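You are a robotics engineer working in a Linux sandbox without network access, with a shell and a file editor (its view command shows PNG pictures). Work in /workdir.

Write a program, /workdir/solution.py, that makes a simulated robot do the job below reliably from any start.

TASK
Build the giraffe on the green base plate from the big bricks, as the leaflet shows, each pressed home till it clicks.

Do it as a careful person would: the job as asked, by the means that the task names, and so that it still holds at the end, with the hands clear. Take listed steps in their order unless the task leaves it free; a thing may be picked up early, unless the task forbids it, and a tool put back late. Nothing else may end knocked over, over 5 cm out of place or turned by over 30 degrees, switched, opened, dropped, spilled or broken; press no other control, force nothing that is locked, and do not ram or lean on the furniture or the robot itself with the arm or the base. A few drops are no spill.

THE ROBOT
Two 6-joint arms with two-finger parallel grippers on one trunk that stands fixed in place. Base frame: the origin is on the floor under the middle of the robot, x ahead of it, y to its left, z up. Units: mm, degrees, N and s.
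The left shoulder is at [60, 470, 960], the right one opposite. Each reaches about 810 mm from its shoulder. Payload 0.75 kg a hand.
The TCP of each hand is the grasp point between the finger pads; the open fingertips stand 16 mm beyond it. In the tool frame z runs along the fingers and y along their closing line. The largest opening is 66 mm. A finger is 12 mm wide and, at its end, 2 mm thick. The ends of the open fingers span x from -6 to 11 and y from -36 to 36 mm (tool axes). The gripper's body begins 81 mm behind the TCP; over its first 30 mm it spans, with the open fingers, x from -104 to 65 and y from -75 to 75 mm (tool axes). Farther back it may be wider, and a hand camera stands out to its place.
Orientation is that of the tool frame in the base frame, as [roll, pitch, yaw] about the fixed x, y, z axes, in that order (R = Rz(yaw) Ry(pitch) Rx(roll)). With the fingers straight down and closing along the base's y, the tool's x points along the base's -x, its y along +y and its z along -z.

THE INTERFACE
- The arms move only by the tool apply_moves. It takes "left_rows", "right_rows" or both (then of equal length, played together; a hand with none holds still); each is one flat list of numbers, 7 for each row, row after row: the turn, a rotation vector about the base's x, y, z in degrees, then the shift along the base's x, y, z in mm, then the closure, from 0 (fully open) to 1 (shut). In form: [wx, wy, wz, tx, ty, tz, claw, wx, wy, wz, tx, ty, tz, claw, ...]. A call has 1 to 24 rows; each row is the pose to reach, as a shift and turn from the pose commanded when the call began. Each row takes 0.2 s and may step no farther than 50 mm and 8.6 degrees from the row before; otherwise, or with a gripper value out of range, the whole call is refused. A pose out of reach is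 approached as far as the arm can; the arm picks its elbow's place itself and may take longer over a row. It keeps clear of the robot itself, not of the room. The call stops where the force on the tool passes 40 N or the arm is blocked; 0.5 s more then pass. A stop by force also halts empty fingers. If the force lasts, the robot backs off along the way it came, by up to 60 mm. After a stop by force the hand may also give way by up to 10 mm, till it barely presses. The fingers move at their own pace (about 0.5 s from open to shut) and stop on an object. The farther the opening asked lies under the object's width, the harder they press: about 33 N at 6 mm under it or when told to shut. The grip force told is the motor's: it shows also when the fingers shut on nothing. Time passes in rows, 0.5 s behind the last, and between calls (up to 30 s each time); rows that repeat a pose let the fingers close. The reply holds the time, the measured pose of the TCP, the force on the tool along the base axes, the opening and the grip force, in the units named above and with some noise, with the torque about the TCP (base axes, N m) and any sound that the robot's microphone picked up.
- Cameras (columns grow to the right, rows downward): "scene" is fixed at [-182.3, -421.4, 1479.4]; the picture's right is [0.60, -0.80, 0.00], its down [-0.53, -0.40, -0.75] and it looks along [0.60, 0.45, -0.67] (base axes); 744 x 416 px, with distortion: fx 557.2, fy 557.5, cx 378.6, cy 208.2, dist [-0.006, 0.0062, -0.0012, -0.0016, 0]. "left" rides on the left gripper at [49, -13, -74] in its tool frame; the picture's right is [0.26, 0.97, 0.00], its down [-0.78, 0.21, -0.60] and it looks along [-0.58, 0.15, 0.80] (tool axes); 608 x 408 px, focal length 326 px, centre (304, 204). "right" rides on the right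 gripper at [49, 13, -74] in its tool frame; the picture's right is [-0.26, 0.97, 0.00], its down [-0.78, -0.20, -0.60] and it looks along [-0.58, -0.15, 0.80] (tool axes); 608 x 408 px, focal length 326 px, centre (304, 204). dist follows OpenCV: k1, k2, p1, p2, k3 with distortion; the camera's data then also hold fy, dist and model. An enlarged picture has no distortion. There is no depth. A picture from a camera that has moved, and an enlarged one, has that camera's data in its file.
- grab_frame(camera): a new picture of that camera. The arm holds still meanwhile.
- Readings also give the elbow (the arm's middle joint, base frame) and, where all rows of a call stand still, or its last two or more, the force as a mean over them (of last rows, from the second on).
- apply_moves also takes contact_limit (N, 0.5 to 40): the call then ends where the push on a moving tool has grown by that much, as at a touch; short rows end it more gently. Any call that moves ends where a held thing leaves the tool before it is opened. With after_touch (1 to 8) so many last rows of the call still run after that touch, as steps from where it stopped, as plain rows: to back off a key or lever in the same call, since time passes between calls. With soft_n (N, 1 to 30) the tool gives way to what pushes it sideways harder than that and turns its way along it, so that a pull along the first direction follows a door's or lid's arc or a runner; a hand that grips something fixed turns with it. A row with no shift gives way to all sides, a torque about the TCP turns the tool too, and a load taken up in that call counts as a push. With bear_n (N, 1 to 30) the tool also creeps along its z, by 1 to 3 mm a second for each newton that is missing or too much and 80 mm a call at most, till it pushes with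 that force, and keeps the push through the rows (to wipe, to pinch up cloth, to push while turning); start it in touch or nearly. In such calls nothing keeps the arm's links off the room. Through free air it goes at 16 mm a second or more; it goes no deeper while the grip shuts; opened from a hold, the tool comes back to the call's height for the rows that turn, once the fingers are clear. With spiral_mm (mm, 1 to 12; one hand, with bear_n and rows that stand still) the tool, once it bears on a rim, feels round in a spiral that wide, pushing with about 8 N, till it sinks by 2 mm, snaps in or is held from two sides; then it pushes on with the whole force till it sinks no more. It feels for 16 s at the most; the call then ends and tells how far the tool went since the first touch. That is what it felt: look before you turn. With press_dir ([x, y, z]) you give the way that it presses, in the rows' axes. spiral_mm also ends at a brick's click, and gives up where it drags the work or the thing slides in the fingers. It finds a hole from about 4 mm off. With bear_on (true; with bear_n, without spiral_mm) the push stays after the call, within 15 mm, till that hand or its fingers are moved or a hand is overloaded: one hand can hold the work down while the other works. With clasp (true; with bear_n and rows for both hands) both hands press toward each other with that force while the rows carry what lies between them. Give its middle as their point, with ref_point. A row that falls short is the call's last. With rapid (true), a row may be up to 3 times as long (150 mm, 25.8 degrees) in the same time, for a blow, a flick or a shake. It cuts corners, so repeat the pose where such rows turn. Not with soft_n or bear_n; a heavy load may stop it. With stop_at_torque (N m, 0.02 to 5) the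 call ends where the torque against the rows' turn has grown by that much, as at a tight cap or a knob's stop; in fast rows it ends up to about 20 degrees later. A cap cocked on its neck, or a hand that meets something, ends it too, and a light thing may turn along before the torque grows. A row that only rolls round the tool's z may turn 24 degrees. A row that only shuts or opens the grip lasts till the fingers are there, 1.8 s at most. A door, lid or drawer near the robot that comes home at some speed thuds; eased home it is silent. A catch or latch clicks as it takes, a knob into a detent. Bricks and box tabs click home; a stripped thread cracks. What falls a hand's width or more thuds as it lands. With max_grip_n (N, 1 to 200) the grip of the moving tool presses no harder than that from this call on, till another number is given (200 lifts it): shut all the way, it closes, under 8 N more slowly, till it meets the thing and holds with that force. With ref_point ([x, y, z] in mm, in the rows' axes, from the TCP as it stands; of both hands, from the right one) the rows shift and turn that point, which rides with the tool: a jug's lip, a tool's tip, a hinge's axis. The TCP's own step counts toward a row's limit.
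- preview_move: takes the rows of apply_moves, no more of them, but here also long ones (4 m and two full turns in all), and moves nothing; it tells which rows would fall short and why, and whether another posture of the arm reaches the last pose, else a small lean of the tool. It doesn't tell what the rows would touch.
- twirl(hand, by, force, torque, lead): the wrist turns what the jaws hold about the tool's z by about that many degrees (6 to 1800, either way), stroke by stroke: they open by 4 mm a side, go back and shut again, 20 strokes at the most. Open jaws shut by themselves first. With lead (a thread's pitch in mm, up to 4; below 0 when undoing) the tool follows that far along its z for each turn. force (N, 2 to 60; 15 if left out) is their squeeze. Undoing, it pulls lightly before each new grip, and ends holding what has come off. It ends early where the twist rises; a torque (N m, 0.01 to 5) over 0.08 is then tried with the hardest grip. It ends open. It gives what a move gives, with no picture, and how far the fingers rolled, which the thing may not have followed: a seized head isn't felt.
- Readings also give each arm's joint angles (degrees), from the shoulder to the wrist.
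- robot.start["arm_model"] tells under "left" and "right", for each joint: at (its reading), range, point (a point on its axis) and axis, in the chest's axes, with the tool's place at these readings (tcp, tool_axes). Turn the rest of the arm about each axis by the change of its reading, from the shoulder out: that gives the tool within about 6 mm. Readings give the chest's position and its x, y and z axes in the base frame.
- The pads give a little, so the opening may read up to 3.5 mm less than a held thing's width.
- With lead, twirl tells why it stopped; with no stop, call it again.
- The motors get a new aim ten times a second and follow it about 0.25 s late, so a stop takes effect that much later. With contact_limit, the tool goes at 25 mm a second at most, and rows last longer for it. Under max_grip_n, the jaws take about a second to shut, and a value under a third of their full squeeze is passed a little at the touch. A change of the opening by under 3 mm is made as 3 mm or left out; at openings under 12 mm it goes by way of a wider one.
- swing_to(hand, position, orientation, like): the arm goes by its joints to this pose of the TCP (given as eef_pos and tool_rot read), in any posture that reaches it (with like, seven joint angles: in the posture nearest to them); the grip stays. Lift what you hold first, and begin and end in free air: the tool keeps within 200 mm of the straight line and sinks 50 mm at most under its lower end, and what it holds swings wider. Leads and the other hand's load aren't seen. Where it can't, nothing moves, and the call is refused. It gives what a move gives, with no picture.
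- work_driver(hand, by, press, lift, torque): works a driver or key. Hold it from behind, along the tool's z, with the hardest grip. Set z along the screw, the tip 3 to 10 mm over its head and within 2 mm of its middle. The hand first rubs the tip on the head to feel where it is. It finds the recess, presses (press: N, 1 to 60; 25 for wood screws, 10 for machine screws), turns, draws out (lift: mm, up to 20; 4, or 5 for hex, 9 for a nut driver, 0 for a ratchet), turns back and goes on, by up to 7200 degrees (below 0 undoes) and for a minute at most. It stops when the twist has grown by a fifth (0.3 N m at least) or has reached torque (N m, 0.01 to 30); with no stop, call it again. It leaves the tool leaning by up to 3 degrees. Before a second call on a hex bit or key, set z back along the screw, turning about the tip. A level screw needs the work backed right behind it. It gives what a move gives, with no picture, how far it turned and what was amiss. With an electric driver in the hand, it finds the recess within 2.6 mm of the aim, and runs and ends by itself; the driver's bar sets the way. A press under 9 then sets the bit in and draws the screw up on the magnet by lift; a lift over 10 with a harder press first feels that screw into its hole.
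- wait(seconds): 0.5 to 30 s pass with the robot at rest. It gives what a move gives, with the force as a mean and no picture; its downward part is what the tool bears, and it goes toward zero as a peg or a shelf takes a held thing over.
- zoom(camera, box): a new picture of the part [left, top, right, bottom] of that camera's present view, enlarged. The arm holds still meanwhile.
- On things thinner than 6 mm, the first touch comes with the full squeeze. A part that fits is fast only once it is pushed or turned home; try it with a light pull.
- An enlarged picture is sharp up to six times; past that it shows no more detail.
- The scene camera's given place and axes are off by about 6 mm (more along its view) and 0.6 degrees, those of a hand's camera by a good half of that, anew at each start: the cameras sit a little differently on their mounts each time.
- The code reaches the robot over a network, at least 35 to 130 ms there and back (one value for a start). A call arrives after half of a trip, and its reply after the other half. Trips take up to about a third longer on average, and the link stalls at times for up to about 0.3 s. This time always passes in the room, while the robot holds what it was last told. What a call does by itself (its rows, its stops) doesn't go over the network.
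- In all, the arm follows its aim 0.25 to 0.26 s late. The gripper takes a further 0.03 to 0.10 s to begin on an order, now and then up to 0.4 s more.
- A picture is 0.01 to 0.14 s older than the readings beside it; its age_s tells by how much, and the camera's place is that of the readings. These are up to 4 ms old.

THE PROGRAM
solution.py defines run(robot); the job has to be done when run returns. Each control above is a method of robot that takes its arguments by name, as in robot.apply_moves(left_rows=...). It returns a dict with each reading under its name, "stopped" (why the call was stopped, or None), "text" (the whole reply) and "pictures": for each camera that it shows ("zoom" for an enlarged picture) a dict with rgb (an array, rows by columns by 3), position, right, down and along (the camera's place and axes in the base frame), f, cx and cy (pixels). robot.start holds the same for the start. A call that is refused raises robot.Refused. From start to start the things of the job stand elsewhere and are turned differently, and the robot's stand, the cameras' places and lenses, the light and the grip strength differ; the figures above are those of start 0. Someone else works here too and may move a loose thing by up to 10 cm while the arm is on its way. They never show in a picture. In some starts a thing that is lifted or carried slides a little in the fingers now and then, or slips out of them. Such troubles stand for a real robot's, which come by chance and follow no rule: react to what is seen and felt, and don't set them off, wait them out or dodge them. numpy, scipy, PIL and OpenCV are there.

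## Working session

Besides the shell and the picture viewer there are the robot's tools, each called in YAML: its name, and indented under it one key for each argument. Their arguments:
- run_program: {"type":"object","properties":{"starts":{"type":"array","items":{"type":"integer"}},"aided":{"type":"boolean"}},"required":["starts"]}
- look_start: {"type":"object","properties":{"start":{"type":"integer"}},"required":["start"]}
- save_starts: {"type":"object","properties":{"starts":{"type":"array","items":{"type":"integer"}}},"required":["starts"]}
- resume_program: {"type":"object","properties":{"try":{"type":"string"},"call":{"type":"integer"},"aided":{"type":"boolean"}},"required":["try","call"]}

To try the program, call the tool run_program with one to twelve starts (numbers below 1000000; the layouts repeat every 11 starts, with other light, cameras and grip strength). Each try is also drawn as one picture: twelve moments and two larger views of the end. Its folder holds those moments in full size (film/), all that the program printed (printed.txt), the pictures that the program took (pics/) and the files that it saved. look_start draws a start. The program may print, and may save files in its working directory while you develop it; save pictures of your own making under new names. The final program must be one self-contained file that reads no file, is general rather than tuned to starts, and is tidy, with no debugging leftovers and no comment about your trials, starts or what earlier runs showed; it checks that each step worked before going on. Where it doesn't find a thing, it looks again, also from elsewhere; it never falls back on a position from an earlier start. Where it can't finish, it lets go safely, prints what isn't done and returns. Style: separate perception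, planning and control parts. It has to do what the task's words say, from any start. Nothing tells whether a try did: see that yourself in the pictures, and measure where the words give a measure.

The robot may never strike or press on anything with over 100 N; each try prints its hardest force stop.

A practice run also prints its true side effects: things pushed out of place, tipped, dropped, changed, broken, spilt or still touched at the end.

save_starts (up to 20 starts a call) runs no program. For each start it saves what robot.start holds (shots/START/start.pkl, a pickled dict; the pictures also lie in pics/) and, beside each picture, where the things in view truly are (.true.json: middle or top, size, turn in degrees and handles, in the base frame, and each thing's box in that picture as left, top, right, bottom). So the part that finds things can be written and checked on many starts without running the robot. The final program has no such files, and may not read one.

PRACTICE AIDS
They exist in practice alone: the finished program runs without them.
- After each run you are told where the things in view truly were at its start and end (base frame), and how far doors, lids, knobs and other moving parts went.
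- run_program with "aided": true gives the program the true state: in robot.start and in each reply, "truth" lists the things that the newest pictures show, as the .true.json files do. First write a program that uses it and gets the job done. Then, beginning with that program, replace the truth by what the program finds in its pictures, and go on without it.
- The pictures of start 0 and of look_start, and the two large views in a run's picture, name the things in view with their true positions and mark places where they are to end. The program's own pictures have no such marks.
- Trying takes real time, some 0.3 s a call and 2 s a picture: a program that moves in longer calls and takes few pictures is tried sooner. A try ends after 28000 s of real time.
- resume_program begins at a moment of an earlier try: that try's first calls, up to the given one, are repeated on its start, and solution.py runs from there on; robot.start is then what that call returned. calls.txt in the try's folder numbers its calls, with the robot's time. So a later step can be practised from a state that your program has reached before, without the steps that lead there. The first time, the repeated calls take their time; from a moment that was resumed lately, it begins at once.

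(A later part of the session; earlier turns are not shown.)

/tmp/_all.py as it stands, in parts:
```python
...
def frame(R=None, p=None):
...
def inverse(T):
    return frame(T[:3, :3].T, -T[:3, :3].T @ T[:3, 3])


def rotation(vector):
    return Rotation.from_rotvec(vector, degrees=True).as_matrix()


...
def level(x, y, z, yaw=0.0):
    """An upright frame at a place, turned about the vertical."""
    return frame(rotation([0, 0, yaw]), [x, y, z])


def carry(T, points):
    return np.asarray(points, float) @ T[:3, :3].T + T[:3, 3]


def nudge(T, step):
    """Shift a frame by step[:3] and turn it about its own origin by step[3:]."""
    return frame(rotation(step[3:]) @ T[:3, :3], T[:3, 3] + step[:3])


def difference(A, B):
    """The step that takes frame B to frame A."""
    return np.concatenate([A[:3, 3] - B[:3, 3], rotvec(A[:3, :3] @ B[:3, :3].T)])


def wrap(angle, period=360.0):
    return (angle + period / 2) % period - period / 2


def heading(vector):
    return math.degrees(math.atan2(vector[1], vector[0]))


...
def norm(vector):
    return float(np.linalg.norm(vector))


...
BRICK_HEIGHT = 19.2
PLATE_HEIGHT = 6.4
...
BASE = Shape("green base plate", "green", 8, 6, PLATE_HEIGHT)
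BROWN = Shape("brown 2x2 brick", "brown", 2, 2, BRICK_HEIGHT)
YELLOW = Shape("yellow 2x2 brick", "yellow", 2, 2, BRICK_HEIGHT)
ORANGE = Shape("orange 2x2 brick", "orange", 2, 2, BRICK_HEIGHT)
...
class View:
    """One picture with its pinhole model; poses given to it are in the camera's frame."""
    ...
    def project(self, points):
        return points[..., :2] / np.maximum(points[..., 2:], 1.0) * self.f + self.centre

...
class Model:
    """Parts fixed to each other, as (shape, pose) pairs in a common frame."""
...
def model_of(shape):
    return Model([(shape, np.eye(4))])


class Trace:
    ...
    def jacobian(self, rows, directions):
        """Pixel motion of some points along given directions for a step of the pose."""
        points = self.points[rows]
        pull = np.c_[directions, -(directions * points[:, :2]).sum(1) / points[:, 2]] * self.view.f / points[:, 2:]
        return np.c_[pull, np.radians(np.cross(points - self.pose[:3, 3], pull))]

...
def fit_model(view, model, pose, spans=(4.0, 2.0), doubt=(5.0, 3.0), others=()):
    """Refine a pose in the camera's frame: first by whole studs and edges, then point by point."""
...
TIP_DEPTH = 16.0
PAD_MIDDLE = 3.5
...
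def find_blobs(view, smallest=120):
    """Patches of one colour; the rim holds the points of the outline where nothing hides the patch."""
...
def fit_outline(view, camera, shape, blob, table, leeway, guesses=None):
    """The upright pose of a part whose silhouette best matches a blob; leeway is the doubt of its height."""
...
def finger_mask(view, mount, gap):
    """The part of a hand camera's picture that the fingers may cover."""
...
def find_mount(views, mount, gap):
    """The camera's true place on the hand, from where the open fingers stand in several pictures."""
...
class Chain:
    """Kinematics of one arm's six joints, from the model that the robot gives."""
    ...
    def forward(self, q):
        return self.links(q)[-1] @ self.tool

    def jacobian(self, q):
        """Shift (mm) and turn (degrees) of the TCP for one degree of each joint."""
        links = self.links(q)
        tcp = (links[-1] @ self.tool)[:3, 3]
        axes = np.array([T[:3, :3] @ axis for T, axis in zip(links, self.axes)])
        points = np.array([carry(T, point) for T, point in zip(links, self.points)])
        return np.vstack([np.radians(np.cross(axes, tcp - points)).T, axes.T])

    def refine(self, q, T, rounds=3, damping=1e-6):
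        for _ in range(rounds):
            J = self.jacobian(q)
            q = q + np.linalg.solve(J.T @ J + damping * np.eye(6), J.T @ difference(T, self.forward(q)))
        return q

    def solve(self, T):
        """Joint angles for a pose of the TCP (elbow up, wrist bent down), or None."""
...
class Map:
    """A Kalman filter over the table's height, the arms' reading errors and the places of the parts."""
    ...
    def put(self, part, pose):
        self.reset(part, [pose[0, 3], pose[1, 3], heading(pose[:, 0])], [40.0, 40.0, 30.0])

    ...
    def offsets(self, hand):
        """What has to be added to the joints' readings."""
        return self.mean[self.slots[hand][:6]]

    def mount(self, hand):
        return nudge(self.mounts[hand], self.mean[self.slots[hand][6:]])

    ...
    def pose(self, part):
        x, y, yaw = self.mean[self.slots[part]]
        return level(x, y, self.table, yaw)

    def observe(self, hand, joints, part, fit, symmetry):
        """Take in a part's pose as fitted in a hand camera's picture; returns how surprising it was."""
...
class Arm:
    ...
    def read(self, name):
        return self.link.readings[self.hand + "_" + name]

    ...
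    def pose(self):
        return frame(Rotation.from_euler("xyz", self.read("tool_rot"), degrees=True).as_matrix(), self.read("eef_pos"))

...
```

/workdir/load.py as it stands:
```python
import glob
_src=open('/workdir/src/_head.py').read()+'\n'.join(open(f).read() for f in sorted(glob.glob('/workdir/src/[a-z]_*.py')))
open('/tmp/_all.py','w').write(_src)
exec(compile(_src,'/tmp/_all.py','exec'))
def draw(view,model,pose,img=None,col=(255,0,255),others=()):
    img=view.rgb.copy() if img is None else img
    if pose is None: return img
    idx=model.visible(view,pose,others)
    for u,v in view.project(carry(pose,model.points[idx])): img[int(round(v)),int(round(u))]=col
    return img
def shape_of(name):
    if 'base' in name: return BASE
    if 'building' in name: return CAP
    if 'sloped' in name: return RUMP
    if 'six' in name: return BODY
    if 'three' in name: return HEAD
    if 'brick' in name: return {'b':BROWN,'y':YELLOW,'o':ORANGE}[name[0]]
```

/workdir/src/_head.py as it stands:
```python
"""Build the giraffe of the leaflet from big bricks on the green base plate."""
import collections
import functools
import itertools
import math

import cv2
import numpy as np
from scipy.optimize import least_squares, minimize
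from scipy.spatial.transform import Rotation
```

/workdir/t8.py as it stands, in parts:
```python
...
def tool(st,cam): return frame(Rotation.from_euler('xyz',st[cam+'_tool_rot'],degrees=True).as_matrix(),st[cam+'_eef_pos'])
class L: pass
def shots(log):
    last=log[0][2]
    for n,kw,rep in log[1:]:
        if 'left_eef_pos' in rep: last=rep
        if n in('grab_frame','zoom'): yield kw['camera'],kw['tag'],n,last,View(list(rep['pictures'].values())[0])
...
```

```bash
cd /workdir; cat > t9.py <<'E'
exec(open('t8.py').read().split('for r in sys.argv')[0])
for r in sys.argv[1:]:
    log=pickle.load(open(f'runs/{r}/log.pkl','rb')); st=log[0][2]
    lk=L(); lk.robot=L(); lk.robot.start=st; lk.readings=st
    arms={h:Arm(lk,h) for h in('left','right')}; S=list(shots(log))
    pl=st['truth'][0]; PT=level(*pl['centre'][:2],730,pl['yaw'])
    for h in arms:
        nom=frame((inverse(tool(st,h))@View(st['pictures'][h]).told)[:3,:3],[48.5,-13 if h=='left' else 13,-73.5])
        vs=[v for c,t,n,rd,v in S if c==h and n=='grab_frame' and rd[h+'_finger_gap']>65]
        X=find_mount(vs[:4],nom,66); ch=arms[h].chain
        for hh,tag,n,rd,v in S:
            if hh!=h or tag!='plate': continue
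            lk.readings=rd; q=arms[h].joints; cam=ch.forward(q)@X
            v.blocked=finger_mask(v,X,66); b=max([b for b in find_blobs(v) if b.colour=='green'],key=lambda b:b.area); o=fit_outline(v,cam,BASE,b,730,25)
            f=fit_model(v,model_of(BASE),inverse(cam)@o.pose,spans=(6,4,2))
            P=PT if abs(wrap(heading(o.pose[:,0])-pl['yaw']))<90 else PT@level(0,0,0,180)
            true=P@inverse(f.pose)@inverse(X); dq=ch.refine(q,true)-q
            print(h[0],round(f.score,2),'q',q.round(0),'dq',dq.round(1),'told-fk',difference(v.told,cam)[:3].round(1),'err',difference(true,ch.forward(q)).round(1))
E
python3 t9.py 005_start2 005_start9
```

```text
l 0.79 q [48. 38. 81.  0. 61. 48.] dq [ 0.9 -0.9  1.8 -0.7 -3.5 -0.9] told-fk [-3.5 -2.5 -1.4] err [-1.6 -6.5  0.1 -1.6 -2.2 -2.1]
l 0.72 q [50. 32. 81. -0. 68. 49.] dq [ 1.1 -1.3  2.  -1.  -3.5 -0.4] told-fk [-4.1 -2.3 -0.8] err [-2.5 -6.   1.  -1.5 -2.4 -1.9]
l 0.8 q [49. 39. 77. -2. 63. 89.] dq [ 1.  -1.1  1.9 -1.1 -3.4 -0.4] told-fk [-1.  -4.4 -0.9] err [-1.7 -6.4  1.1 -1.4 -2.4 -2. ]
l 0.76 q [51. 36. 73. -0. 72. 92.] dq [ 1.1 -1.1  1.7 -1.3 -3.1 -0.3] told-fk [-1.  -4.2 -0.6] err [-2.2 -6.6  1.3 -1.2 -2.5 -1.9]
l 0.8 q [ 49.  40.  74.  -2.  64. 129.] dq [ 1.1 -1.   1.7 -1.4 -3.1 -0.2] told-fk [ 2.3 -4.6 -1.2] err [-2.1 -6.6  1.  -1.  -2.5 -1.9]
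l 0.76 q [ 50.  40.  65.   0.  75. 131.] dq [ 1.2 -1.   1.5 -1.4 -2.7 -0.2] told-fk [ 1.7 -4.4 -0.3] err [-2.2 -6.6  1.7 -0.8 -2.5 -1.8]
l 0.78 q [47. 40. 77.  1. 65.  7.] dq [ 0.7 -1.   1.7 -0.3 -3.2 -1.2] told-fk [-4.6  0.6 -0.7] err [-1.8 -6.2  0.5 -1.6 -1.8 -2. ]
l 0.7 q [47. 29. 85.  0. 67.  7.] dq [ 0.9 -1.3  2.  -0.5 -3.4 -0.8] told-fk [-4.9  1.  -0.5] err [-2.4 -5.6  0.9 -1.6 -2.2 -2. ]
l 0.07 q [ 46.  38.  81.   1.  61. -35.] dq [ 3.6 -4.7  4.6 -5.  -1.5 11.3] told-fk [-2.8  3.6 -1.1] err [-18.7  -2.3  19.3   1.4  -4.4   5.3]
l 0.1 q [ 44.  30.  83.   1.  67. -36.] dq [ 0.7 -8.6  8.1 -0.3 -3.  -1.2] told-fk [-3.4  3.8 -0.9] err [-20.2  13.1  30.4  -2.2  -2.7  -2. ]
r 0.85 q [57. 70. 16. -0. 95. 57.] dq [ 0.1 -4.   4.6  1.6 -6.3  5.8] told-fk [-0.1  0.7 -2.6] err [ 3.6 17.  18.9  5.7 -1.6 -5.7]
r 0.85 q [58. 70. 15. -0. 95. 57.] dq [ 0.  -4.2  7.9  1.6 -5.9  5.8] told-fk [-0.1  0.2  1.9] err [-2.3  7.2  2.9  2.8  0.2 -5.7]
r 0.86 q [58. 71. 13. -0. 95. 57.] dq [ 0.   0.3  2.   1.6 -1.5  5.9] told-fk [-0.5 -0.5 -2.1] err [ -5.8   2.  -12.9   0.2   1.8  -5.7]
r 0.86 q [58. 71. 13. -0. 96. 56.] dq [ 0.  -0.2 -0.   1.6 -2.   5.8] told-fk [-0.1  0.   1.6] err [-0.6  9.7  3.   2.8  0.3 -5.6]
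r 0.86 q [58. 71. 13. -0. 96. 53.] dq [ 0.   0.8 -2.1  1.6 -0.9  5.8] told-fk [0.  0.3 2. ] err [-0.4 10.4  3.4  2.8  0.2 -5.6]
r 0.85 q [58. 71. 13. -0. 96. 50.] dq [ 0.   0.7 -2.   1.6 -1.   5.6] told-fk [-0.  -0.1  1.7] err [-0.5 10.2  3.   2.8  0.3 -5.4]
r 0.85 q [58. 71. 12. -0. 96. 50.] dq [ 0.   4.5 -9.5  1.6  2.8  5.9] told-fk [0.1 0.  1.3] err [-0.6 10.1  2.9  2.8  0.3 -5.6]
r 0.84 q [58. 71. 12. -0. 96. 51.] dq [ 0.1  3.2 -7.   1.6  1.5  5.9] told-fk [-0.3  0.2  1.8] err [-0.6 10.5  3.3  2.8  0.3 -5.5]
r 0.84 q [58. 71. 12. -0. 96. 53.] dq [ 0.   1.7 -4.   1.6  0.   5.9] told-fk [-0.1  0.3  1.8] err [-0.5 10.3  3.2  2.8  0.3 -5.6]
r 0.85 q [58. 71. 12. -0. 96. 54.] dq [ 0.   2.3 -5.1  1.6  0.6  5.8] told-fk [0.1 0.2 1.4] err [-0.4 10.2  3.1  2.8  0.3 -5.6]
l 0.89 q [49. 60. 40.  0. 80. 49.] dq [ 0.8 -0.3  0.7 -1.8 -1.6  1.8] told-fk [ 1.  -0.3  2.9] err [ 0.4 -4.4  0.1  0.1 -2.1  0.6]
l 0.85 q [50. 53. 42.  0. 86. 50.] dq [ 0.9 -0.5  0.9 -1.9 -1.7  1.9] told-fk [ 0.4 -0.1  2.7] err [ 0.1 -4.  -0.   0.2 -2.2  0.8]
l 0.89 q [50. 61. 34. -2. 84. 90.] dq [ 0.9 -0.4  0.8 -1.9 -1.5  1.9] told-fk [0.6 0.  2.8] err [ 0.2 -4.   0.5  0.2 -2.2  0.8]
l 0.86 q [52. 65. 17. -0. 98. 92.] dq [ 0.9 -0.4  0.7 -1.9 -1.4  1.9] told-fk [0.4 0.3 3.1] err [ 0.  -4.2  0.6  0.3 -2.1  1.2]
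l 0.89 q [ 49.  68.  22.  -0.  90. 129.] dq [ 0.9 -0.5  1.1 -2.  -1.5  2. ] told-fk [0.9 0.5 2.5] err [-0.2 -3.6  0.   0.6 -2.1  1. ]
l 0.89 q [ 49.  70.  17.  -0.  93. 129.] dq [ 0.9 -0.5  1.1 -1.9 -1.5  1.9] told-fk [0.4 0.3 2.6] err [-0.  -3.9 -0.   0.5 -2.1  1.1]
l 0.88 q [48. 63. 35.  1. 85.  8.] dq [ 0.8 -0.5  0.9 -1.5 -1.6  1.7] told-fk [0.2 0.  3.9] err [-0.2 -4.3  0.1  0.2 -2.   0.6]
l 0.82 q [48. 48. 48.  0. 83.  8.] dq [ 0.8 -0.6  1.1 -1.6 -1.9  1.7] told-fk [0.2 0.2 3. ] err [ 0.3 -3.8  0.  -0.  -2.1  0.7]
l 0.86 q [ 47.  57.  43.   1.  80. -33.] dq [ 0.8 -0.3  0.5 -1.4 -1.4  1.6] told-fk [0.2 0.1 2.7] err [-0.3 -4.7 -0.1  0.1 -1.8  0.6]
l 0.81 q [ 46.  50.  47.   1.  83. -34.] dq [ 0.7 -0.7  1.4 -1.3 -2.1  1.5] told-fk [0.3 0.4 2.7] err [ 0.3 -3.4 -0.7 -0.1 -1.9  0.7]
r 0.83 q [51. 68. 18. -0. 92. 51.] dq [ 0.6 -3.7  9.4 -2.4 -2.5  0.2] told-fk [-2.3  0.9 -0.9] err [ -2.9  -7.5 -10.   -4.1   0.1   0.4]
r 0.19 q [52. 68. 17. -0. 93. 51.] dq [  0.7  -5.5  20.2   0.3 -13.   90.2] told-fk [-2.8  0.9 -1.7] err [-15.3  -5.8 -48.    0.5   2.5 -89.4]
r 0.81 q [52. 68. 17. -0. 93. 48.] dq [  0.6 -13.7  28.   -2.4 -12.7   0.8] told-fk [-2.2  0.8 -0.3] err [-0.2 -4.2 -1.2 -2.7 -1.   0.3]
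r 0.83 q [52. 69. 13. -0. 98. 23.] dq [ 0.6  2.3 -4.2 -2.5  3.3 -0.2] told-fk [-2.3 -0.5 -1.6] err [-0.7 -4.5 -1.6 -2.6 -1.2  0.3]
r 0.83 q [52. 69. 14. -0. 97. 14.] dq [ 0.6  1.4 -2.8 -2.5  2.3 -0.1] told-fk [-2.1 -0.5 -0.2] err [ 0.  -3.3 -0.2 -2.2 -1.4  0.4]
r 0.82 q [52. 68. 17. -0. 96.  3.] dq [ 0.6  2.5 -4.7 -2.5  3.4 -0.1] told-fk [-2.  -1.6 -0.6] err [-0.5 -3.7 -1.1 -2.5 -1.2  0.4]
r 0.82 q [52. 71. 12. -0. 98. 10.] dq [ 0.6 -2.3  3.4 -2.5 -1.7  0.1] told-fk [-2.  -0.8 -2.4] err [ 2.4 -0.6  7.2 -1.  -2.4  0.3]
r 0.84 q [52. 71. 12. -0. 98. 14.] dq [ 0.6  3.1 -5.9 -2.5  4.1 -0.3] told-fk [-2.2 -0.9 -1.4] err [-0.4 -4.4 -1.6 -2.5 -1.1  0.4]
r 0.84 q [52. 71. 12. -0. 97. 22.] dq [ 0.6  4.9 -9.6 -2.4  6.  -0.4] told-fk [-2.6 -0.5 -1.3] err [-0.6 -4.4 -1.6 -2.5 -1.   0.4]
r 0.84 q [52. 71. 12. -0. 97. 26.] dq [ 0.6  2.2 -4.2 -2.4  3.3 -0.3] told-fk [-2.7 -0.3 -1.2] err [-0.5 -4.5 -1.4 -2.5 -1.   0.4]
```

```bash
cd /workdir; python3 t8.py 007_start1 007_start4 | awk 'NR%3==1 || /press|left|table/' | cut -c1-150
```

```text
left [-0.7  3.4 -0.5] [-0.8  3.4 -0.5]
l g plate ov 0.99 sc 0.87 s 0.3 [ 0.4  0.2  0.3 -0.  -0.1  0. ] 0.05 
l g plate ov 0.99 sc 0.88 s 0.1 [-0.   0.1 -0.2  0.   0.   0. ] 0.05 
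l g plate ov 0.99 sc 0.86 s 0.2 [-0.1 -0.2 -0.2  0.  -0.1 -0. ] 0.05 
l g plate ov 0.99 sc 0.87 s 0.1 [-0.1 -0.1 -0.1  0.  -0.   0. ] 0.05 
l g plate ov 0.99 sc 0.88 s 0.2 [ 0.2 -0.4 -0.  -0.  -0.  -0. ] 0.05 
l g plate ov 0.99 sc 0.88 s 0.2 [ 0.1  0.2 -0.   0.  -0.  -0.1] 0.05 
l g plate ov 0.99 sc 0.87 s 0.1 [-0.1  0.1 -0.   0.  -0.  -0. ] 0.05 
l g plate ov 0.99 sc 0.88 s 0.2 [ 0.1  0.3 -0.1  0.   0.   0.1] 0.05 
l g press ov 0.99 sc 0.84 s 7.7 [-13.   -7.9   0.2   0.   -0.   -0. ] 0.05  tip height 20.1 F 1.1
poor press 0.9939060776477822 0.11908511040769008
poor press 0.9146514466695259 0.104839455102674
poor press 0.9012719464235762 0.04676303638069176
l g press ov 0.91 sc 0.77 s 0.1 [ 0.  -0.  -0.1  0.  -0.1 -0. ] 0.05  tip height 6.5 F 28.3
left [-0.1 -0.   0.1  0.1 -0.2  4.2  0.  -0.1  0.1  0.1 -0.1 -0. ]
table 730.3
[-1.2 -0.4] -0.4; [-51.2 -37.6] -0.5; left [ 0.  -2.7 -6.6] [ 0.  -2.7 -6.6]
poor plate 0.9960828436887944 0.20056692637441026
l g plate ov 0.99 sc 0.84 s 0.2 [-0.2 -0.1 -0.   0.   0.1 -0. ] 0.05 
l g plate ov 0.99 sc 0.85 s 0.2 [-0.1  0.2  0.   0.1  0.1 -0.1] 0.05 
l g plate ov 0.99 sc 0.84 s 0.2 [ 0.2 -0.2 -0.1 -0.  -0.   0. ] 0.05 
poor plate 0.9942312195329629 0.16851037437602567
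l g plate ov 0.99 sc 0.84 s 0.3 [-0.4  0.3  0.1  0.   0.  -0. ] 0.05 
poor plate 0.9953004932365207 0.18277790130890612
l g plate ov 0.99 sc 0.84 s 0.2 [-0.   0.3 -0.3  0.1  0.   0. ] 0.05 
l g press ov 0.97 sc 0.82 s 0.4 [ 0.  -0.6  0.  -0.   0.1  0. ] 0.05  tip height 11.5 F 1.1
l g press ov 0.96 sc 0.81 s 0.3 [ 0.1 -0.1 -0.2  0.1  0.1 -0. ] 0.05  tip height 7.1 F 9.9
poor press 0.9608668815581922 0.18436892497682267
l g press ov 0.96 sc 0.82 s 3.7 [ 4.6 -3.7 -0.1  0.   0.1  0. ] 0.05  tip height 7.0 F 23.2
left [ 0.1  0.4  0.4 -2.9  1.1  2.6 -0.   0.  -0.2 -0.   0.  -0. ]
table 726.7
```

```bash
cd /workdir; cat > t10.py <<'E'
exec(open('t8.py').read().split('for r in sys.argv')[0])
for r in sys.argv[1:]:
    log=pickle.load(open(f'runs/{r}/log.pkl','rb')); st=log[0][2]
    lk=L(); lk.robot=L(); lk.robot.start=st; lk.readings=st
    a=Arm(lk,'left'); A=[];B=[];Q=[]
    for n,kw,rep in log[1:]:
        if n!='apply_moves' or 'left_rows' not in kw: continue
        row=np.array(kw['left_rows'][-7:]); a.aim=nudge(a.aim,np.r_[row[3:6],row[:3]]); lk.readings=rep
        q=a.joints; J=a.chain.jacobian(q); F=np.array(rep.get('left_mean force',rep['left_ft_force'])); Mo=np.array(rep['left_torque'])
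        tau=-(np.degrees(J[:3]).T@F/1000+J[3:].T@Mo)
        A.append(a.aimed_joints-q); B.append(tau); Q.append(q)
    A=np.array(A)[3:];B=np.array(B)[3:]
    print(r,len(A),np.mean(Q,0).round())
    for j in range(6):
        k,c=np.polyfit(A[:,j],B[:,j],1); print(j+1,f'K {k:.3f} Nm/deg  middle {-c/k:.2f} rms {np.std(B[:,j]-k*A[:,j]-c)/k:.3f} deg; lag range',np.percentile(A[:,j],[5,95]).round(2),'tau',np.percentile(B[:,j],[5,95]).round(2))
print(log[-4][2]['text'])
E
python3 t10.py 007_start1 007_start4 006_start1
```

```text
007_start1 110 [60. 35. 91.  0. 54. 91.]
1 K 0.433 Nm/deg  middle -0.36 rms 0.506 deg; lag range [-0.81  0.02] tau [-0.44  0.42]
2 K 1.194 Nm/deg  middle 0.14 rms 1.165 deg; lag range [-0.75  1.31] tau [-1.03  1.28]
3 K 2.046 Nm/deg  middle -1.17 rms 0.433 deg; lag range [-1.88 -0.42] tau [-1.98  1.83]
4 K -0.145 Nm/deg  middle 1.06 rms -0.641 deg; lag range [0.76 1.39] tau [-0.16  0.15]
5 K -0.847 Nm/deg  middle 0.34 rms -1.042 deg; lag range [-0.04  0.71] tau [-1.15  1.18]
6 K 0.069 Nm/deg  middle -1.06 rms 0.444 deg; lag range [-1.55 -0.51] tau [-0.05  0.07]
007_start4 111 [43. 45. 72.  0. 63. 53.]
1 K 0.394 Nm/deg  middle 0.05 rms 0.605 deg; lag range [-0.46  0.4 ] tau [-0.48  0.45]
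2 K 1.111 Nm/deg  middle 0.24 rms 1.492 deg; lag range [-0.71  1.7 ] tau [-0.89  2.26]
3 K 1.761 Nm/deg  middle -1.97 rms 0.702 deg; lag range [-2.9  -0.93] tau [-2.05  2.24]
4 K 0.011 Nm/deg  middle 1.19 rms 9.057 deg; lag range [-0.19  0.29] tau [-0.18  0.16]
5 K 0.071 Nm/deg  middle 1.77 rms 16.528 deg; lag range [0.6 1.6] tau [-1.39  1.5 ]
6 K 0.117 Nm/deg  middle 0.00 rms 0.276 deg; lag range [-0.64  0.55] tau [-0.08  0.08]
006_start1 143 [52. 34. 88. -0. 58. 52.]
1 K 0.393 Nm/deg  middle 0.00 rms 0.632 deg; lag range [-0.31  0.32] tau [-0.47  0.38]
2 K 0.330 Nm/deg  middle 0.85 rms 1.412 deg; lag range [-0.64  0.91] tau [-0.98  0.59]
3 K 2.340 Nm/deg  middle -1.04 rms 0.269 deg; lag range [-1.67 -0.53] tau [-1.67  1.61]
4 K -0.585 Nm/deg  middle -0.04 rms -0.180 deg; lag range [-0.09  0.02] tau [-0.21  0.14]
5 K -0.591 Nm/deg  middle 0.25 rms -1.036 deg; lag range [0.23 0.74] tau [-0.99  1.08]
6 K 0.145 Nm/deg  middle 0.11 rms 0.170 deg; lag range [-0.22  0.35] tau [-0.06  0.06]
t: 183.2
left_eef_pos: [343.1, 89.8, 798.4]
left_tool_rot: [179.4, -0.3, 180.0]
left_ft_force: [0.9, -1.7, -0.8]
left_torque: [0.04, 0.05, 0.04]
left_finger_gap: 65.9
left_grasp_force: 0.2
left_joint angles: [53.4, 36.7, 0.0, 87.1, -0.1, 56.9, 53.3]
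left_elbow: [195.1, 288.2, 1164.9]
right_eef_pos: [299.3, -350.2, 1024.9]
right_tool_rot: [179.7, 0.0, 179.9]
right_ft_force: [0.1, -0.5, 0.5]
right_torque: [-0.01, -0.01, 0.0]
right_finger_gap: 65.9
right_grasp_force: 0.1
right_joint angles: [26.4, -16.9, 0.0, 114.6, 0.3, 82.2, 26.4]
right_elbow: [32.9, -484.0, 1263.9]
left joints allow a turn about the tool's z of: [220.0, -120.0]
chest position: [0.1, -0.1, 960.0]
chest axes: [[1.0, 0.0, 0.0], [0.0, 1.0, 0.0], [0.0, 0.0, 1.0]]
```

```bash
cd /workdir; grep -h -B1 -A0 press runs/007_start1/printed.txt runs/007_start4/printed.txt | cut -c1-200
```

```text
[ 0.8  0.8  1.8  0.1 -0.  -0.1] 773.8 [-1.0, -0.3, 1.3]
press [ 0.   2.  -1.9  0.1 -0.  -0.1] [0.32, -0.93, 1.77] [0.07, 0.0, 0.05] [-0.24  0.93  0.01  0.06  0.07 -0.23] None
press [ 0.   2.5 -5.4  0.1 -0.1 -0.1] [0.11, -1.0, 1.74] [0.07, -0.02, 0.03] [-0.22  1.1  -0.2   0.07  0.18 -0.22] None
press [ -0.3   2.6 -10.5   0.1  -0.   -0.1] [-0.04, -1.03, 1.5] [0.05, 0.01, 0.04] [-0.24  0.97 -0.22  0.05  0.26 -0.22] None
press [ -0.2   2.9 -13.4   0.1  -0.   -0.1] [0.14, -0.98, 1.57] [0.06, -0.01, 0.02] [-0.21  1.15 -0.29  0.06  0.17 -0.21] None
press [ -0.3   3.3 -17.6   0.1  -0.1  -0.1] [-0.16, -0.77, 1.51] [0.1, 0.02, 0.03] [-0.2   1.23 -0.52  0.07  0.4  -0.2 ] None
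press [ -0.3   3.2 -19.1  -0.   -0.1  -0.1] [-0.74, 0.61, 8.11] [0.08, 0.1, 0.02] [-0.19  1.59 -0.61  0.02  0.23 -0.18] None
press [  0.2   2.5 -19.3  -0.3  -0.2  -0.1] [-1.88, 2.5, 14.97] [0.06, 0.18, 0.0] [-0.16  2.08 -0.66 -0.05  0.03 -0.09] None
press [  0.6   1.7 -19.3  -0.5  -0.3  -0.1] [-3.37, 5.63, 19.95] [0.16, 0.2, -0.06] [-0.17  2.61 -0.73 -0.06 -0.14 -0.09] None
press [  1.3   0.5 -19.5  -0.8  -0.5  -0.1] [-5.17, 7.86, 24.65] [0.17, 0.27, -0.03] [-0.17  3.08 -0.73 -0.06 -0.27 -0.08] None
press [  2.5  -1.5 -19.3  -1.2  -0.7  -0.1] [-5.54, 9.58, 28.17] [0.17, 0.26, 0.01] [-0.17  3.52 -0.57 -0.05 -0.43 -0.08] None
--
[ 2.2 -1.5  2.3 -0.3 -0.5 -0. ] 768.3 [0.4, -1.2, -0.1]
press [ 1.1 -1.  -2.7 -0.3 -0.5  0.1] [0.44, -1.42, 1.55] [-0.01, 0.05, 0.01] [-0.33  0.76  0.05 -0.02  0.21  0.07] None
press [ 1.1 -0.7 -6.9 -0.2 -0.3  0.1] [0.02, 0.05, 1.5] [0.01, 0.05, -0.02] [-0.3   0.73  0.07 -0.02  0.13  0.08] None
press [  0.9  -0.6 -11.4  -0.2  -0.4   0.1] [-0.75, -0.28, 2.31] [0.05, 0.03, -0.01] [-0.32  0.72 -0.03  0.    0.25  0.06] None
press [  1.2  -0.9 -11.5  -0.3  -0.5   0.1] [-3.21, 2.28, 8.27] [0.08, 0.16, -0.04] [-0.31  1.15 -0.04 -0.02 -0.07  0.07] None
press [  2.3  -1.2 -11.6  -0.5  -0.7   0.1] [-2.61, 1.31, 12.68] [0.12, 0.21, -0.06] [-0.27  1.6  -0.08  0.02 -0.18  0.09] None
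press [  2.9  -2.2 -11.7  -0.7  -0.9   0.1] [-4.53, 3.94, 17.15] [0.11, 0.27, -0.07] [-0.29  2.04 -0.11 -0.   -0.3   0.08] None
press [  3.9  -2.7 -11.5  -0.9  -1.2   0.1] [-5.85, 5.25, 20.91] [0.18, 0.33, -0.08] [-0.27  2.53 -0.17  0.02 -0.42  0.09] None
press [  5.6  -4.3 -11.3  -1.2  -1.4   0.1] [-7.33, 6.69, 24.02] [0.23, 0.34, -0.06] [-0.27  2.82  0.17  0.02 -0.71  0.1 ] None
press [  7.1  -5.8 -11.6  -1.4  -1.7   0.1] [-8.66, 7.86, 27.21] [0.19, 0.35, -0.08] [-0.27  3.09  0.44  0.01 -0.91  0.1 ] None
```

```bash
cd /workdir; cat > src/k_arm.py <<'E'

# ---------------------------------------------------------------- control: one arm

OPENING = 66.0
DEAD_BAND = np.array([0.3, 0.72, 0.38, 0.07, 0.12, 0.24])
FINE_STEP = np.array([0.035, 0.04, 0.05, 0.04, 0.04, 0.15])
STIFFNESS = np.array([2.0, 4.5, 4.0, 1.0, 2.4, 0.5])


class Link:
    """The line to the robot; keeps the newest readings."""

    def __init__(self, robot):
        self.robot, self.readings = robot, robot.start

    def call(self, name, **arguments):
        reply = getattr(self.robot, name)(**arguments)
        if "left_eef_pos" in reply:
            self.readings = reply
        return reply


class Arm:
    """Moves one arm to true poses, allowing for its reading errors and each joint's dead band."""

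    def __init__(self, link, hand, chain, offsets):
        self.link, self.hand, self.chain, self.offsets = link, hand, chain, offsets
        self.aim = self.read_pose
        self.claw = 0.0
        self.band = DEAD_BAND.copy()
        self.middle = np.zeros(6)
        self.slid = np.zeros(6)

    def read(self, name):
        return self.link.readings[self.hand + "_" + name]

    @property
    def read_pose(self):
        return frame(Rotation.from_euler("xyz", self.read("tool_rot"), degrees=True).as_matrix(), self.read("eef_pos"))

    @property
    def joints(self):
        """The joints' readings, sharpened by the reading of the tool's pose."""
        told = np.array(self.read("joint angles"), float)[self.chain.used]
        J = self.chain.jacobian(told)
        return told + np.linalg.solve(J.T @ J + np.eye(6), J.T @ difference(self.read_pose, self.chain.forward(told)))

    @property
    def pose(self):
        return self.chain.forward(self.joints + self.offsets())

    @property
    def aimed_joints(self):
        return self.chain.refine(self.joints, self.aim, 4, 1e-3)

    def joints_for(self, T):
        return self.chain.solve(T) - self.offsets()

    def play(self, aims, **options):
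        """Send joint aims as rows, with rows between where a step would be too long."""
        poses, last, before = [], self.aim, self.aimed_joints
        for q in aims:
            step = difference(self.chain.forward(q), last)
            count = int(max(norm(step[:3]) / 46, norm(step[3:]) / 8)) + 1
            poses += [self.chain.forward(before + (q - before) * (i + 1) / count) for i in range(count)]
            last, before = poses[-1], q
        for first in range(0, len(poses), 24):
            steps = [difference(T, self.aim) for T in poses[first:first + 24]]
            rows = [float(value) for step in steps for value in (*step[3:], *step[:3], self.claw)]
            reply = self.link.call("apply_moves", **{self.hand + "_rows": rows}, **options)
            self.aim = poses[first:first + 24][-1]
            if reply["stopped"] or "out of reach" in reply["text"]:
                self.aim = self.chain.forward(self.joints + self.middle + self.slid * self.band)
                return False
        return True

    def learn(self, before, pushed):
        """Note where each joint's dead band lies, from how a move ended."""
        now = self.joints
        lag, moved = self.aimed_joints - now, now - before
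        for j in np.nonzero(pushed)[0]:
            surplus = (lag[j] - self.middle[j]) * pushed[j] - self.band[j]
            if moved[j] * pushed[j] < FINE_STEP[j]:
                surplus = max(surplus, 0.0)
            elif self.slid[j] == -pushed[j] and np.abs(moved).max() < 6:
                change = np.clip(0.25 * surplus, -0.1 * self.band[j], 0.1 * self.band[j])
                self.band[j] += change
                surplus -= change
            self.middle[j] += pushed[j] * surplus
            self.slid[j] = pushed[j]

    def follow(self, goals, **options):
        """Lead the joints through these angles, each aimed ahead by its dead band."""
        start = rest = self.joints
        aim, pushed, aims = self.aimed_joints, np.zeros(6), []
        for goal in goals:
            moving = np.abs(goal - rest) > FINE_STEP
            pushed = np.where(moving, np.sign(goal - rest), pushed)
            aim = np.where(moving, goal + self.middle + pushed * self.band, aim)
            rest = np.where(moving, goal, rest)
            aims.append(aim)
        done = self.play(aims, **options)
        if done:
            self.learn(np.where((rest - start) * pushed > 0, start, self.joints - pushed), pushed)
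        return done

    def go(self, *poses, pace=40.0, **options):
        """Move the TCP along straight lines through true poses, slowing down at the end."""
        way, last = [], self.pose
        for T in poses:
            step = difference(T, last)
            count = int(max(norm(step[:3]) / pace, norm(step[3:]) / 7)) + 1
            way += [nudge(last, step * (i + 1) / count) for i in range(count)]
            last = T
        if norm(step[:3]) / count > 12:
            way.insert(-1, nudge(last, -0.3 * step / count))
        return self.follow([self.joints_for(T) for T in way], **options)

    def trim(self, T, point):
        """Bring a point of the tool over its place at a pose, and the tool to that pose's turn, by the wrist alone."""
        q, now = self.joints, self.pose
        J = self.chain.jacobian(q + self.offsets())[:, 3:]
        lever = now[:3, :3] @ point
        shift = J[:3] + np.radians(np.cross(J[3:].T, lever)).T
        wanted = np.append((carry(T, point) - carry(now, point))[:2], difference(T, now)[5])
        return self.follow([q + np.append(np.zeros(3), np.linalg.solve(np.vstack([shift[:2], J[5]]), wanted))])

    def grip(self, gap, **options):
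        self.claw = 1 - gap / OPENING
        return self.play([self.aimed_joints], **options)

    def bearing(self, q, point, force):
        """How far the joints' aims must lead their angles q for a point of the tool to push with a force."""
        true = q + self.offsets()
        J, lever = self.chain.jacobian(true), self.chain.forward(true)[:3, :3] @ point
        torque = (np.degrees(J[:3]).T @ force + J[3:].T @ np.cross(lever, force)) / 1000
        return torque / STIFFNESS
E
cat > src/h_eye.py <<'E'

# ---------------------------------------------------------------- perception: the hand cameras

GOOD_FIT = 0.66


class Part:
    """One thing to build with; a carrier (the base plate) has other parts fixed on it."""

    def __init__(self, shape):
        self.shape, self.model = shape, model_of(shape)


class Shot:
    """A hand camera's picture with the joints' readings that belong to it."""

    def __init__(self, picture, hand, joints, gap, world):
        self.view, self.hand, self.joints, self.world = View(picture), hand, joints, world
        self.view.blocked = finger_mask(self.view, world.mount(hand), gap)

    @property
    def camera(self):
        return self.world.camera(self.hand, self.joints)

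    @functools.cached_property
    def blobs(self):
        return find_blobs(self.view)


class Eye:
    """Takes pictures with one hand's camera."""

    def __init__(self, arm, world):
        self.arm, self.world = arm, world
        self.lens = View(arm.link.robot.start["pictures"][arm.hand])

    def shot(self, points=None):
        """A picture; enlarged about some points of the camera's frame if they are given."""
        arm, size = self.arm, np.array([self.lens.width, self.lens.height])
        share = 1.0
        if points is not None:
            pixels = self.lens.project(points).clip(0, size)
            share = max(((pixels.max(0) - pixels.min(0) + 40) / size).max(), 0.25)
        if share > 0.9:
            picture = arm.link.call("grab_frame", camera=arm.hand)["pictures"][arm.hand]
        else:
            corner = ((pixels.max(0) + pixels.min(0) - share * size) / 2).clip(0, size * (1 - share))
            box = [int(value) for value in (*corner, *(corner + share * size))]
            picture = arm.link.call("zoom", camera=arm.hand, box=box)["pictures"]["zoom"]
        return Shot(picture, arm.hand, arm.joints, arm.read("finger_gap"), self.world)
E
cat > exp.py <<'E'
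from load import *
import pickle,time
np.set_printoptions(linewidth=200,suppress=True,precision=2)
def down(x,y,z,yaw,lean=0): return level(x,y,z,yaw)@frame(rotation([0,180-lean,0]))
class LogLink(Link):
    def __init__(s,robot): super().__init__(robot); s.log=[('start',{},robot.start)]; s.tag=None
    def call(s,name,**kw):
        r=super().call(name,**kw); s.log.append((name,dict(kw,tag=s.tag),r))
        if name=='apply_moves':
            ex=[l for l in r['text'].split('\n') if not l.startswith(('left','right','t:','chest'))]
            if ex or r['stopped']: print('   !!',len(s.log)-1,r['stopped'],ex)
        return r
class Rig:
    def __init__(s,robot):
        s.robot=robot; s.link=LogLink(robot); H=('left','right')
        s.chains={h:Chain(robot.start,h) for h in H}
        s.arms={h:Arm(s.link,h,s.chains[h],lambda h=h:s.map.offsets(h)) for h in H}
        s.map=Map(s.chains,{h:frame((inverse(s.arms[h].read_pose)@View(robot.start['pictures'][h]).told)[:3,:3],[48.5,-13 if h=='left' else 13,-73.5]) for h in H},730)
        s.eyes={h:Eye(s.arms[h],s.map) for h in H}; s.parts=[]; s.n=0
        for t in robot.start['truth']:
            sh=shape_of(t['name'])
            if sh: p=Part(sh); s.parts.append(p); s.map.put(p,level(*t['centre'][:2],730,t['yaw']+180*sh.sloped))
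        s.base=[p for p in s.parts if p.shape is BASE][0]; s.built=[(BASE,np.eye(4))]
    def save(s): pickle.dump(s.link.log,open('log.pkl','wb'))
    def dump(s,shot,items):
        img=None
        for m,P,o in items: img=draw(shot.view,m,P,img,others=o)
        s.n+=1; cv2.imwrite(f'v{s.n:02d}.png',img[...,::-1])
    def locate(s,shot,part,others=(),outline=True):
        cam=shot.camera; P=s.map.pose(part); v=shot.view
        if outline:
            px=v.project(carry(inverse(cam),P[:3,3])); bl=[b for b in shot.blobs if b.colour==part.shape.colour]
            b=min(bl,key=lambda b:norm(b.centre-px)); P=fit_outline(v,cam,part.shape,b,s.map.table,6,[(*P[:2,3],heading(P[:,0]))]).pose
        f=fit_model(v,part.model,inverse(cam)@P,others=others)
        su=s.map.observe(shot.hand,shot.joints,part,f,part.shape.period) if f.score>0.6 else -1
        print(f'  see {part.shape.name} {f.score:.2f} n {f.count} s {su:.1f}',s.map.miss.round(1)); return f
    def calibrate(s,h):
        a=s.arms[h]; c=s.map.pose(s.base)[:3,3]; sh=[]
        for dx,dy,z,yaw in((-20,0,900,0),(-10,-30,880,-35),(-10,30,860,35)):
            a.go(down(c[0]+dx,c[1]+dy,z,yaw)); sh.append(s.eyes[h].shot())
        s.map.mounts[h]=find_mount([x.view for x in sh],s.map.mounts[h],66); print('mount',s.map.mounts[h][:3,3])
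        for x in sh: x.view.blocked=finger_mask(x.view,s.map.mount(h),66); s.locate(x,s.base)
        print('offsets',s.map.offsets(h))
    def pick(s,h,part,depth=6.0,turn=None):
        a,e=s.arms[h],s.eyes[h]; P=s.map.pose(part); yaw=heading(P[:,0]); turn=wrap(yaw,part.shape.period)-yaw if turn is None else turn
        G=level(0,0,depth,turn)@down(0,0,0,0)@level(-PAD_MIDDLE,0,-TIP_DEPTH)
        up=a.pose.copy(); up[2,3]=max(up[2,3],810)
        a.claw=0; T=nudge(P@G,np.array([0,0,50,0,0,0.])); over=T.copy(); over[2,3]=up[2,3]
        a.go(up,over,T); s.locate(e.shot(),part)
        T=s.map.pose(part)@G; a.go(nudge(T,np.array([0,0,22,0,0,0.]))); a.go(T,pace=10); a.go(T); print('  grasp err',difference(a.pose,T))
        a.grip(0); rel=inverse(a.pose)@s.map.pose(part); print('  gap',a.read('finger_gap'),a.read('grasp_force'),'expect',rel[:3,3])
        a.go(nudge(a.pose,np.array([0,0,45,0,0,0.]))); rel[1,3]=0
        return s.inhand(h,part,rel)
    def inhand(s,h,part,rel,shot=None):
        X=s.map.mount(h); g=inverse(X)@rel; shot=shot or s.eyes[h].shot(carry(g,part.shape.hull))
        f=fit_model(shot.view,part.model,g,spans=(3,1.5),doubt=(3,3)); new=X@f.pose
        print(f'  in hand {f.score:.2f}',new[:3,3],'moved',difference(new,rel)); s.dump(shot,[(part.model,f.pose,())]); return new
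    def both(s,h,part,rel,slot):
        shot=s.eyes[h].shot(); X=s.map.mount(h)
        f=fit_model(shot.view,part.model,inverse(X)@rel,spans=(3,1.5),doubt=(3,3)); o=[(part.shape,f.pose)]
        g=s.locate(shot,s.base,o,False); s.dump(shot,[(part.model,f.pose,()),(s.base.model,g.pose,o)])
        off=difference(inverse(g.pose@slot)@f.pose,np.eye(4)); off[5]=wrap(off[5],part.shape.period)
        print(f'  brick {f.score:.2f} slid',difference(X@f.pose,rel),'off slot',off); return X@f.pose,shot.camera@g.pose
E
cat > solution.py <<'E'
import sys; sys.path.insert(0,'/workdir')
from exp import *
UP=lambda z:np.array([0,0,z,0,0,0.])
def run(robot):
    r=Rig(robot); h='left'; a=r.arms[h]
    try:
        r.arms['right'].go(down(300,-350,1020,0)); r.calibrate(h)
        near=sorted([p for p in r.parts if p.shape in(BROWN,YELLOW,ORANGE)],key=lambda p:norm(r.map.pose(p)[:2,3]-[60,470]))
        for part,(x,z),err in zip(near,((32,0),(32,1),(-32,0)),((0,0),(1.0,0),(0,1.8))):
            rel=r.pick(h,part); slot=level(x,0,PLATE_HEIGHT+z*BRICK_HEIGHT)
            def tool(B,up):
                Ts=[B@slot@level(*err,up,k)@inverse(rel) for k in(0,90,180,270)]
                return max(Ts,key=lambda T:-T[:3,0]@r.map.pose(r.base)[:3,0])
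            T=tool(r.map.pose(r.base),25); over=T.copy(); over[2,3]=max(T[2,3],830); up=a.pose; up[2,3]=over[2,3]
            a.go(up,over,T); rel,B=r.both(h,part,rel,slot)
            T=tool(B,8); a.go(T,pace=8); print('err',difference(a.pose,T)); a.go(T); print('err',difference(a.pose,T))
            pt=rel[:3,3]; a.trim(T,pt); print('trim',carry(a.pose,pt)-carry(T,pt)); rel,B=r.both(h,part,rel,slot)
            for up in(5,3,1,-1):
                T=tool(B,up); mid=a.middle.copy(); a.go(T); print('down',up,inverse(B@slot)[:3]@(a.pose@rel)[:,3],a.read('ft_force'),a.middle-mid)
                if abs(a.middle-mid)[1]>0.12: a.middle=mid; break
            r.both(h,part,rel,slot); q=a.joints; base=a.aimed_joints
            for F in(4,8,12,16,20,25,30,35):
                ok=a.play([base+a.bearing(q,pt,np.array([0,0,-F]))]*2); print('press',F,inverse(B@slot)[:3]@(a.pose@rel)[:,3],a.read('ft_force'),a.joints-q)
                if 'click' in r.link.readings['text'] or not ok: break
            r.both(h,part,rel,slot); a.play([base]*2); a.grip(50); a.go(nudge(a.pose,UP(40)))
            r.built.append((part.shape,slot)); r.base.model=Model(r.built); s=r.eyes[h].shot(); f=r.locate(s,r.base,(),False); r.dump(s,[(r.base.model,f.pose,())])
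    finally: r.save()
E
```

```text
(no output)
```

run_program:
  starts: [1]
  aided: true

```text
start 1: the program ran to its end; ended at 87 s after 94 calls; force stops 1, the hardest at 42 N; side effects: none; picture: runs/008_start1/film.png
truly, at the start (base frame, mm): green base plate middle [294.0, 68.0, 735.0], turned 32.0 degrees; brown two-by-two brick middle [479.0, 140.0, 742.0], turned -58.0 degrees; brown two-by-two brick middle [344.0, -156.0, 742.0], turned -91.0 degrees; yellow two-by-two brick middle [463.0, -109.0, 742.0], turned 77.0 degrees; yellow two-by-two brick middle [402.0, 213.0, 742.0], turned -99.0 degrees; yellow two-by-six brick middle [461.0, 239.0, 742.0], turned 84.0 degrees; orange two-by-two sloped brick middle [440.0, 8.0, 742.0], turned -69.0 degrees; orange two-by-two brick middle [413.0, 138.0, 742.0], turned -101.0 degrees; yellow two-by-two brick middle [494.0, -204.0, 742.0], turned 111.0 degrees; orange two-by-two brick middle [525.0, -120.0, 742.0], turned 76.0 degrees; yellow two-by-three brick middle [525.0, -38.0, 742.0], turned 108.0 degrees; brown two-by-two building plate middle [398.0, 277.0, 735.0], turned 55.0 degrees; electric cross screwdriver middle [368.0, 389.0, 889.0], turned 0.0 degrees; way bar (green end pushed in: it drives in; red: o middle [368.0, 384.0, 838.0], slid to 5.0 (shut -5.0, open 5.0); cross screwdriver middle [451.0, 390.0, 831.0], turned 0.0 degrees; electric cross screwdriver shaft middle [368.0, 390.0, 785.0], turned to -0.0 degrees (shut 0.0, open 360.0)
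truly, at the end (base frame, mm): green base plate middle [293.0, 66.0, 735.0], turned 32.0 degrees; brown two-by-two brick middle [264.0, 50.0, 752.0], turned -59.0 degrees; brown two-by-two brick middle [344.0, -156.0, 742.0], turned -91.0 degrees; yellow two-by-two brick middle [463.0, -109.0, 742.0], turned 77.0 degrees; yellow two-by-two brick middle [315.0, 84.0, 752.0], turned -57.0 degrees; yellow two-by-six brick middle [461.0, 239.0, 742.0], turned 84.0 degrees; orange two-by-two sloped brick middle [440.0, 8.0, 742.0], turned -69.0 degrees; orange two-by-two brick middle [321.0, 84.0, 776.0], turned -58.0 degrees; yellow two-by-two brick middle [494.0, -204.0, 742.0], turned 111.0 degrees; yellow two-by-three brick middle [525.0, -38.0, 742.0], turned 108.0 degrees; brown two-by-two building plate middle [398.0, 277.0, 735.0], turned 55.0 degrees; electric cross screwdriver middle [368.0, 389.0, 889.0], turned 0.0 degrees; tool block middle [410.0, 390.0, 765.0], turned 0.0 degrees; cross screwdriver middle [451.0, 390.0, 831.0], turned 0.0 degrees
truly, parts that move: way bar (green end pushed in: it drives in; red: o slides from -5 (shut) to 5 (open) mm: 5 at the start, 5 to 5 on the way, 5 at the end; electric cross screwdriver shaft turns from 0 (shut) to 360 (open) degrees: -0 at the start, -0 to -0 on the way, -0 at the end
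 slid [ 0.15 -0.05 -0.28  0.09  0.07 -0.04] off slot [ 2.3   1.44 31.4   0.28 -0.46 -0.14]
   !! 75 None ['stops so far: 1, the hardest at 42 N']
err [ 0.82  1.43  0.5  -0.05 -0.37  0.17]
   !! 76 None ['stops so far: 1, the hardest at 42 N']
err [-1.29  3.63 -2.41  0.65  0.34 -0.05]
   !! 77 None ['stops so far: 1, the hardest at 42 N']
trim [ 0.24 -0.71 -2.58]
  see green base plate 0.60 n 1368 s -1.0 [-1.4 -0.4 -0.7 -0.2 -0.2 -0.1]
  brick 0.78 slid [-0.15  0.35  0.15 -0.24 -0.03 -0.04] off slot [-0.04  1.72  5.27 -0.21 -0.09  0.06]
   !! 79 None ['stops so far: 1, the hardest at 42 N']
down 5 [0.19 1.72 4.35] [-2.1, 3.9, 1.2] [ 0.06 -0.01 -0.15 -0.13  0.36  0.  ]
   !! 80 None ['stops so far: 1, the hardest at 42 N']
down 3 [0.18 1.5  4.34] [-1.7, 4.2, 2.2] [ 0.05  0.19 -0.05 -0.08  0.02  0.  ]
  see green base plate 0.58 n 1378 s -1.0 [-1.4 -0.4 -0.7 -0.2 -0.2 -0.1]
  brick 0.78 slid [ 0.02 -0.02 -0.01  0.03  0.05  0.05] off slot [-0.18  1.25  4.08 -0.35 -0.14  0.  ]
   !! 82 None ['stops so far: 1, the hardest at 42 N']
press 4 [0.26 1.2  4.32] [-1.1, 2.7, 8.8] [ 0.07  0.12 -0.25 -0.23  0.27 -0.04]
   !! 83 None ['stops so far: 1, the hardest at 42 N']
press 8 [0.26 1.19 4.23] [-0.9, 3.0, 12.1] [ 0.07  0.14 -0.25 -0.23  0.26  0.06]
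   !! 84 None ['stops so far: 1, the hardest at 42 N']
press 12 [0.02 1.11 4.12] [-1.8, 4.4, 17.4] [ 0.16  0.15 -0.25 -0.41  0.21  0.26]
   !! 85 None ['stops so far: 1, the hardest at 42 N']
press 16 [0.03 1.14 4.11] [-1.3, 6.3, 20.8] [ 0.16  0.19 -0.34 -0.41  0.35  0.26]
   !! 86 None ['stops so far: 1, the hardest at 42 N']
press 20 [0.06 1.15 4.12] [-1.4, 5.4, 23.7] [ 0.19  0.21 -0.38 -0.51  0.4   0.36]
   !! 87 None ['stops so far: 1, the hardest at 42 N']
press 25 [0.04 1.16 4.02] [0.1, 1.3, 28.8] [ 0.17  0.22 -0.38 -0.44  0.39  0.18]
   !! 88 None ['stops so far: 1, the hardest at 42 N']
press 30 [-0.07  0.95  3.13] [1.6, 0.2, 31.4] [ 0.19  0.28 -0.28 -0.46  0.09  0.24]
   !! 89 None ['stops so far: 1, the hardest at 42 N']
press 35 [-0.07  0.95  3.03] [1.7, -0.4, 32.5] [ 0.18  0.3  -0.28 -0.44  0.08  0.28]
  see green base plate 0.58 n 1379 s -1.0 [-1.4 -0.4 -0.7 -0.2 -0.2 -0.1]
  brick 0.77 slid [ 0.    0.   -0.89 -0.04 -0.14 -0.04] off slot [-0.23  1.14  4.05  0.21 -0.47 -0.12]
   !! 91 None ['stops so far: 1, the hardest at 42 N']
   !! 92 None ['stops so far: 1, the hardest at 42 N']
   !! 93 None ['stops so far: 1, the hardest at 42 N']
  see green base plate 0.58 n 2389 s -1.0 [-1.4 -0.4 -0.7 -0.2 -0.2 -0.1]
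```

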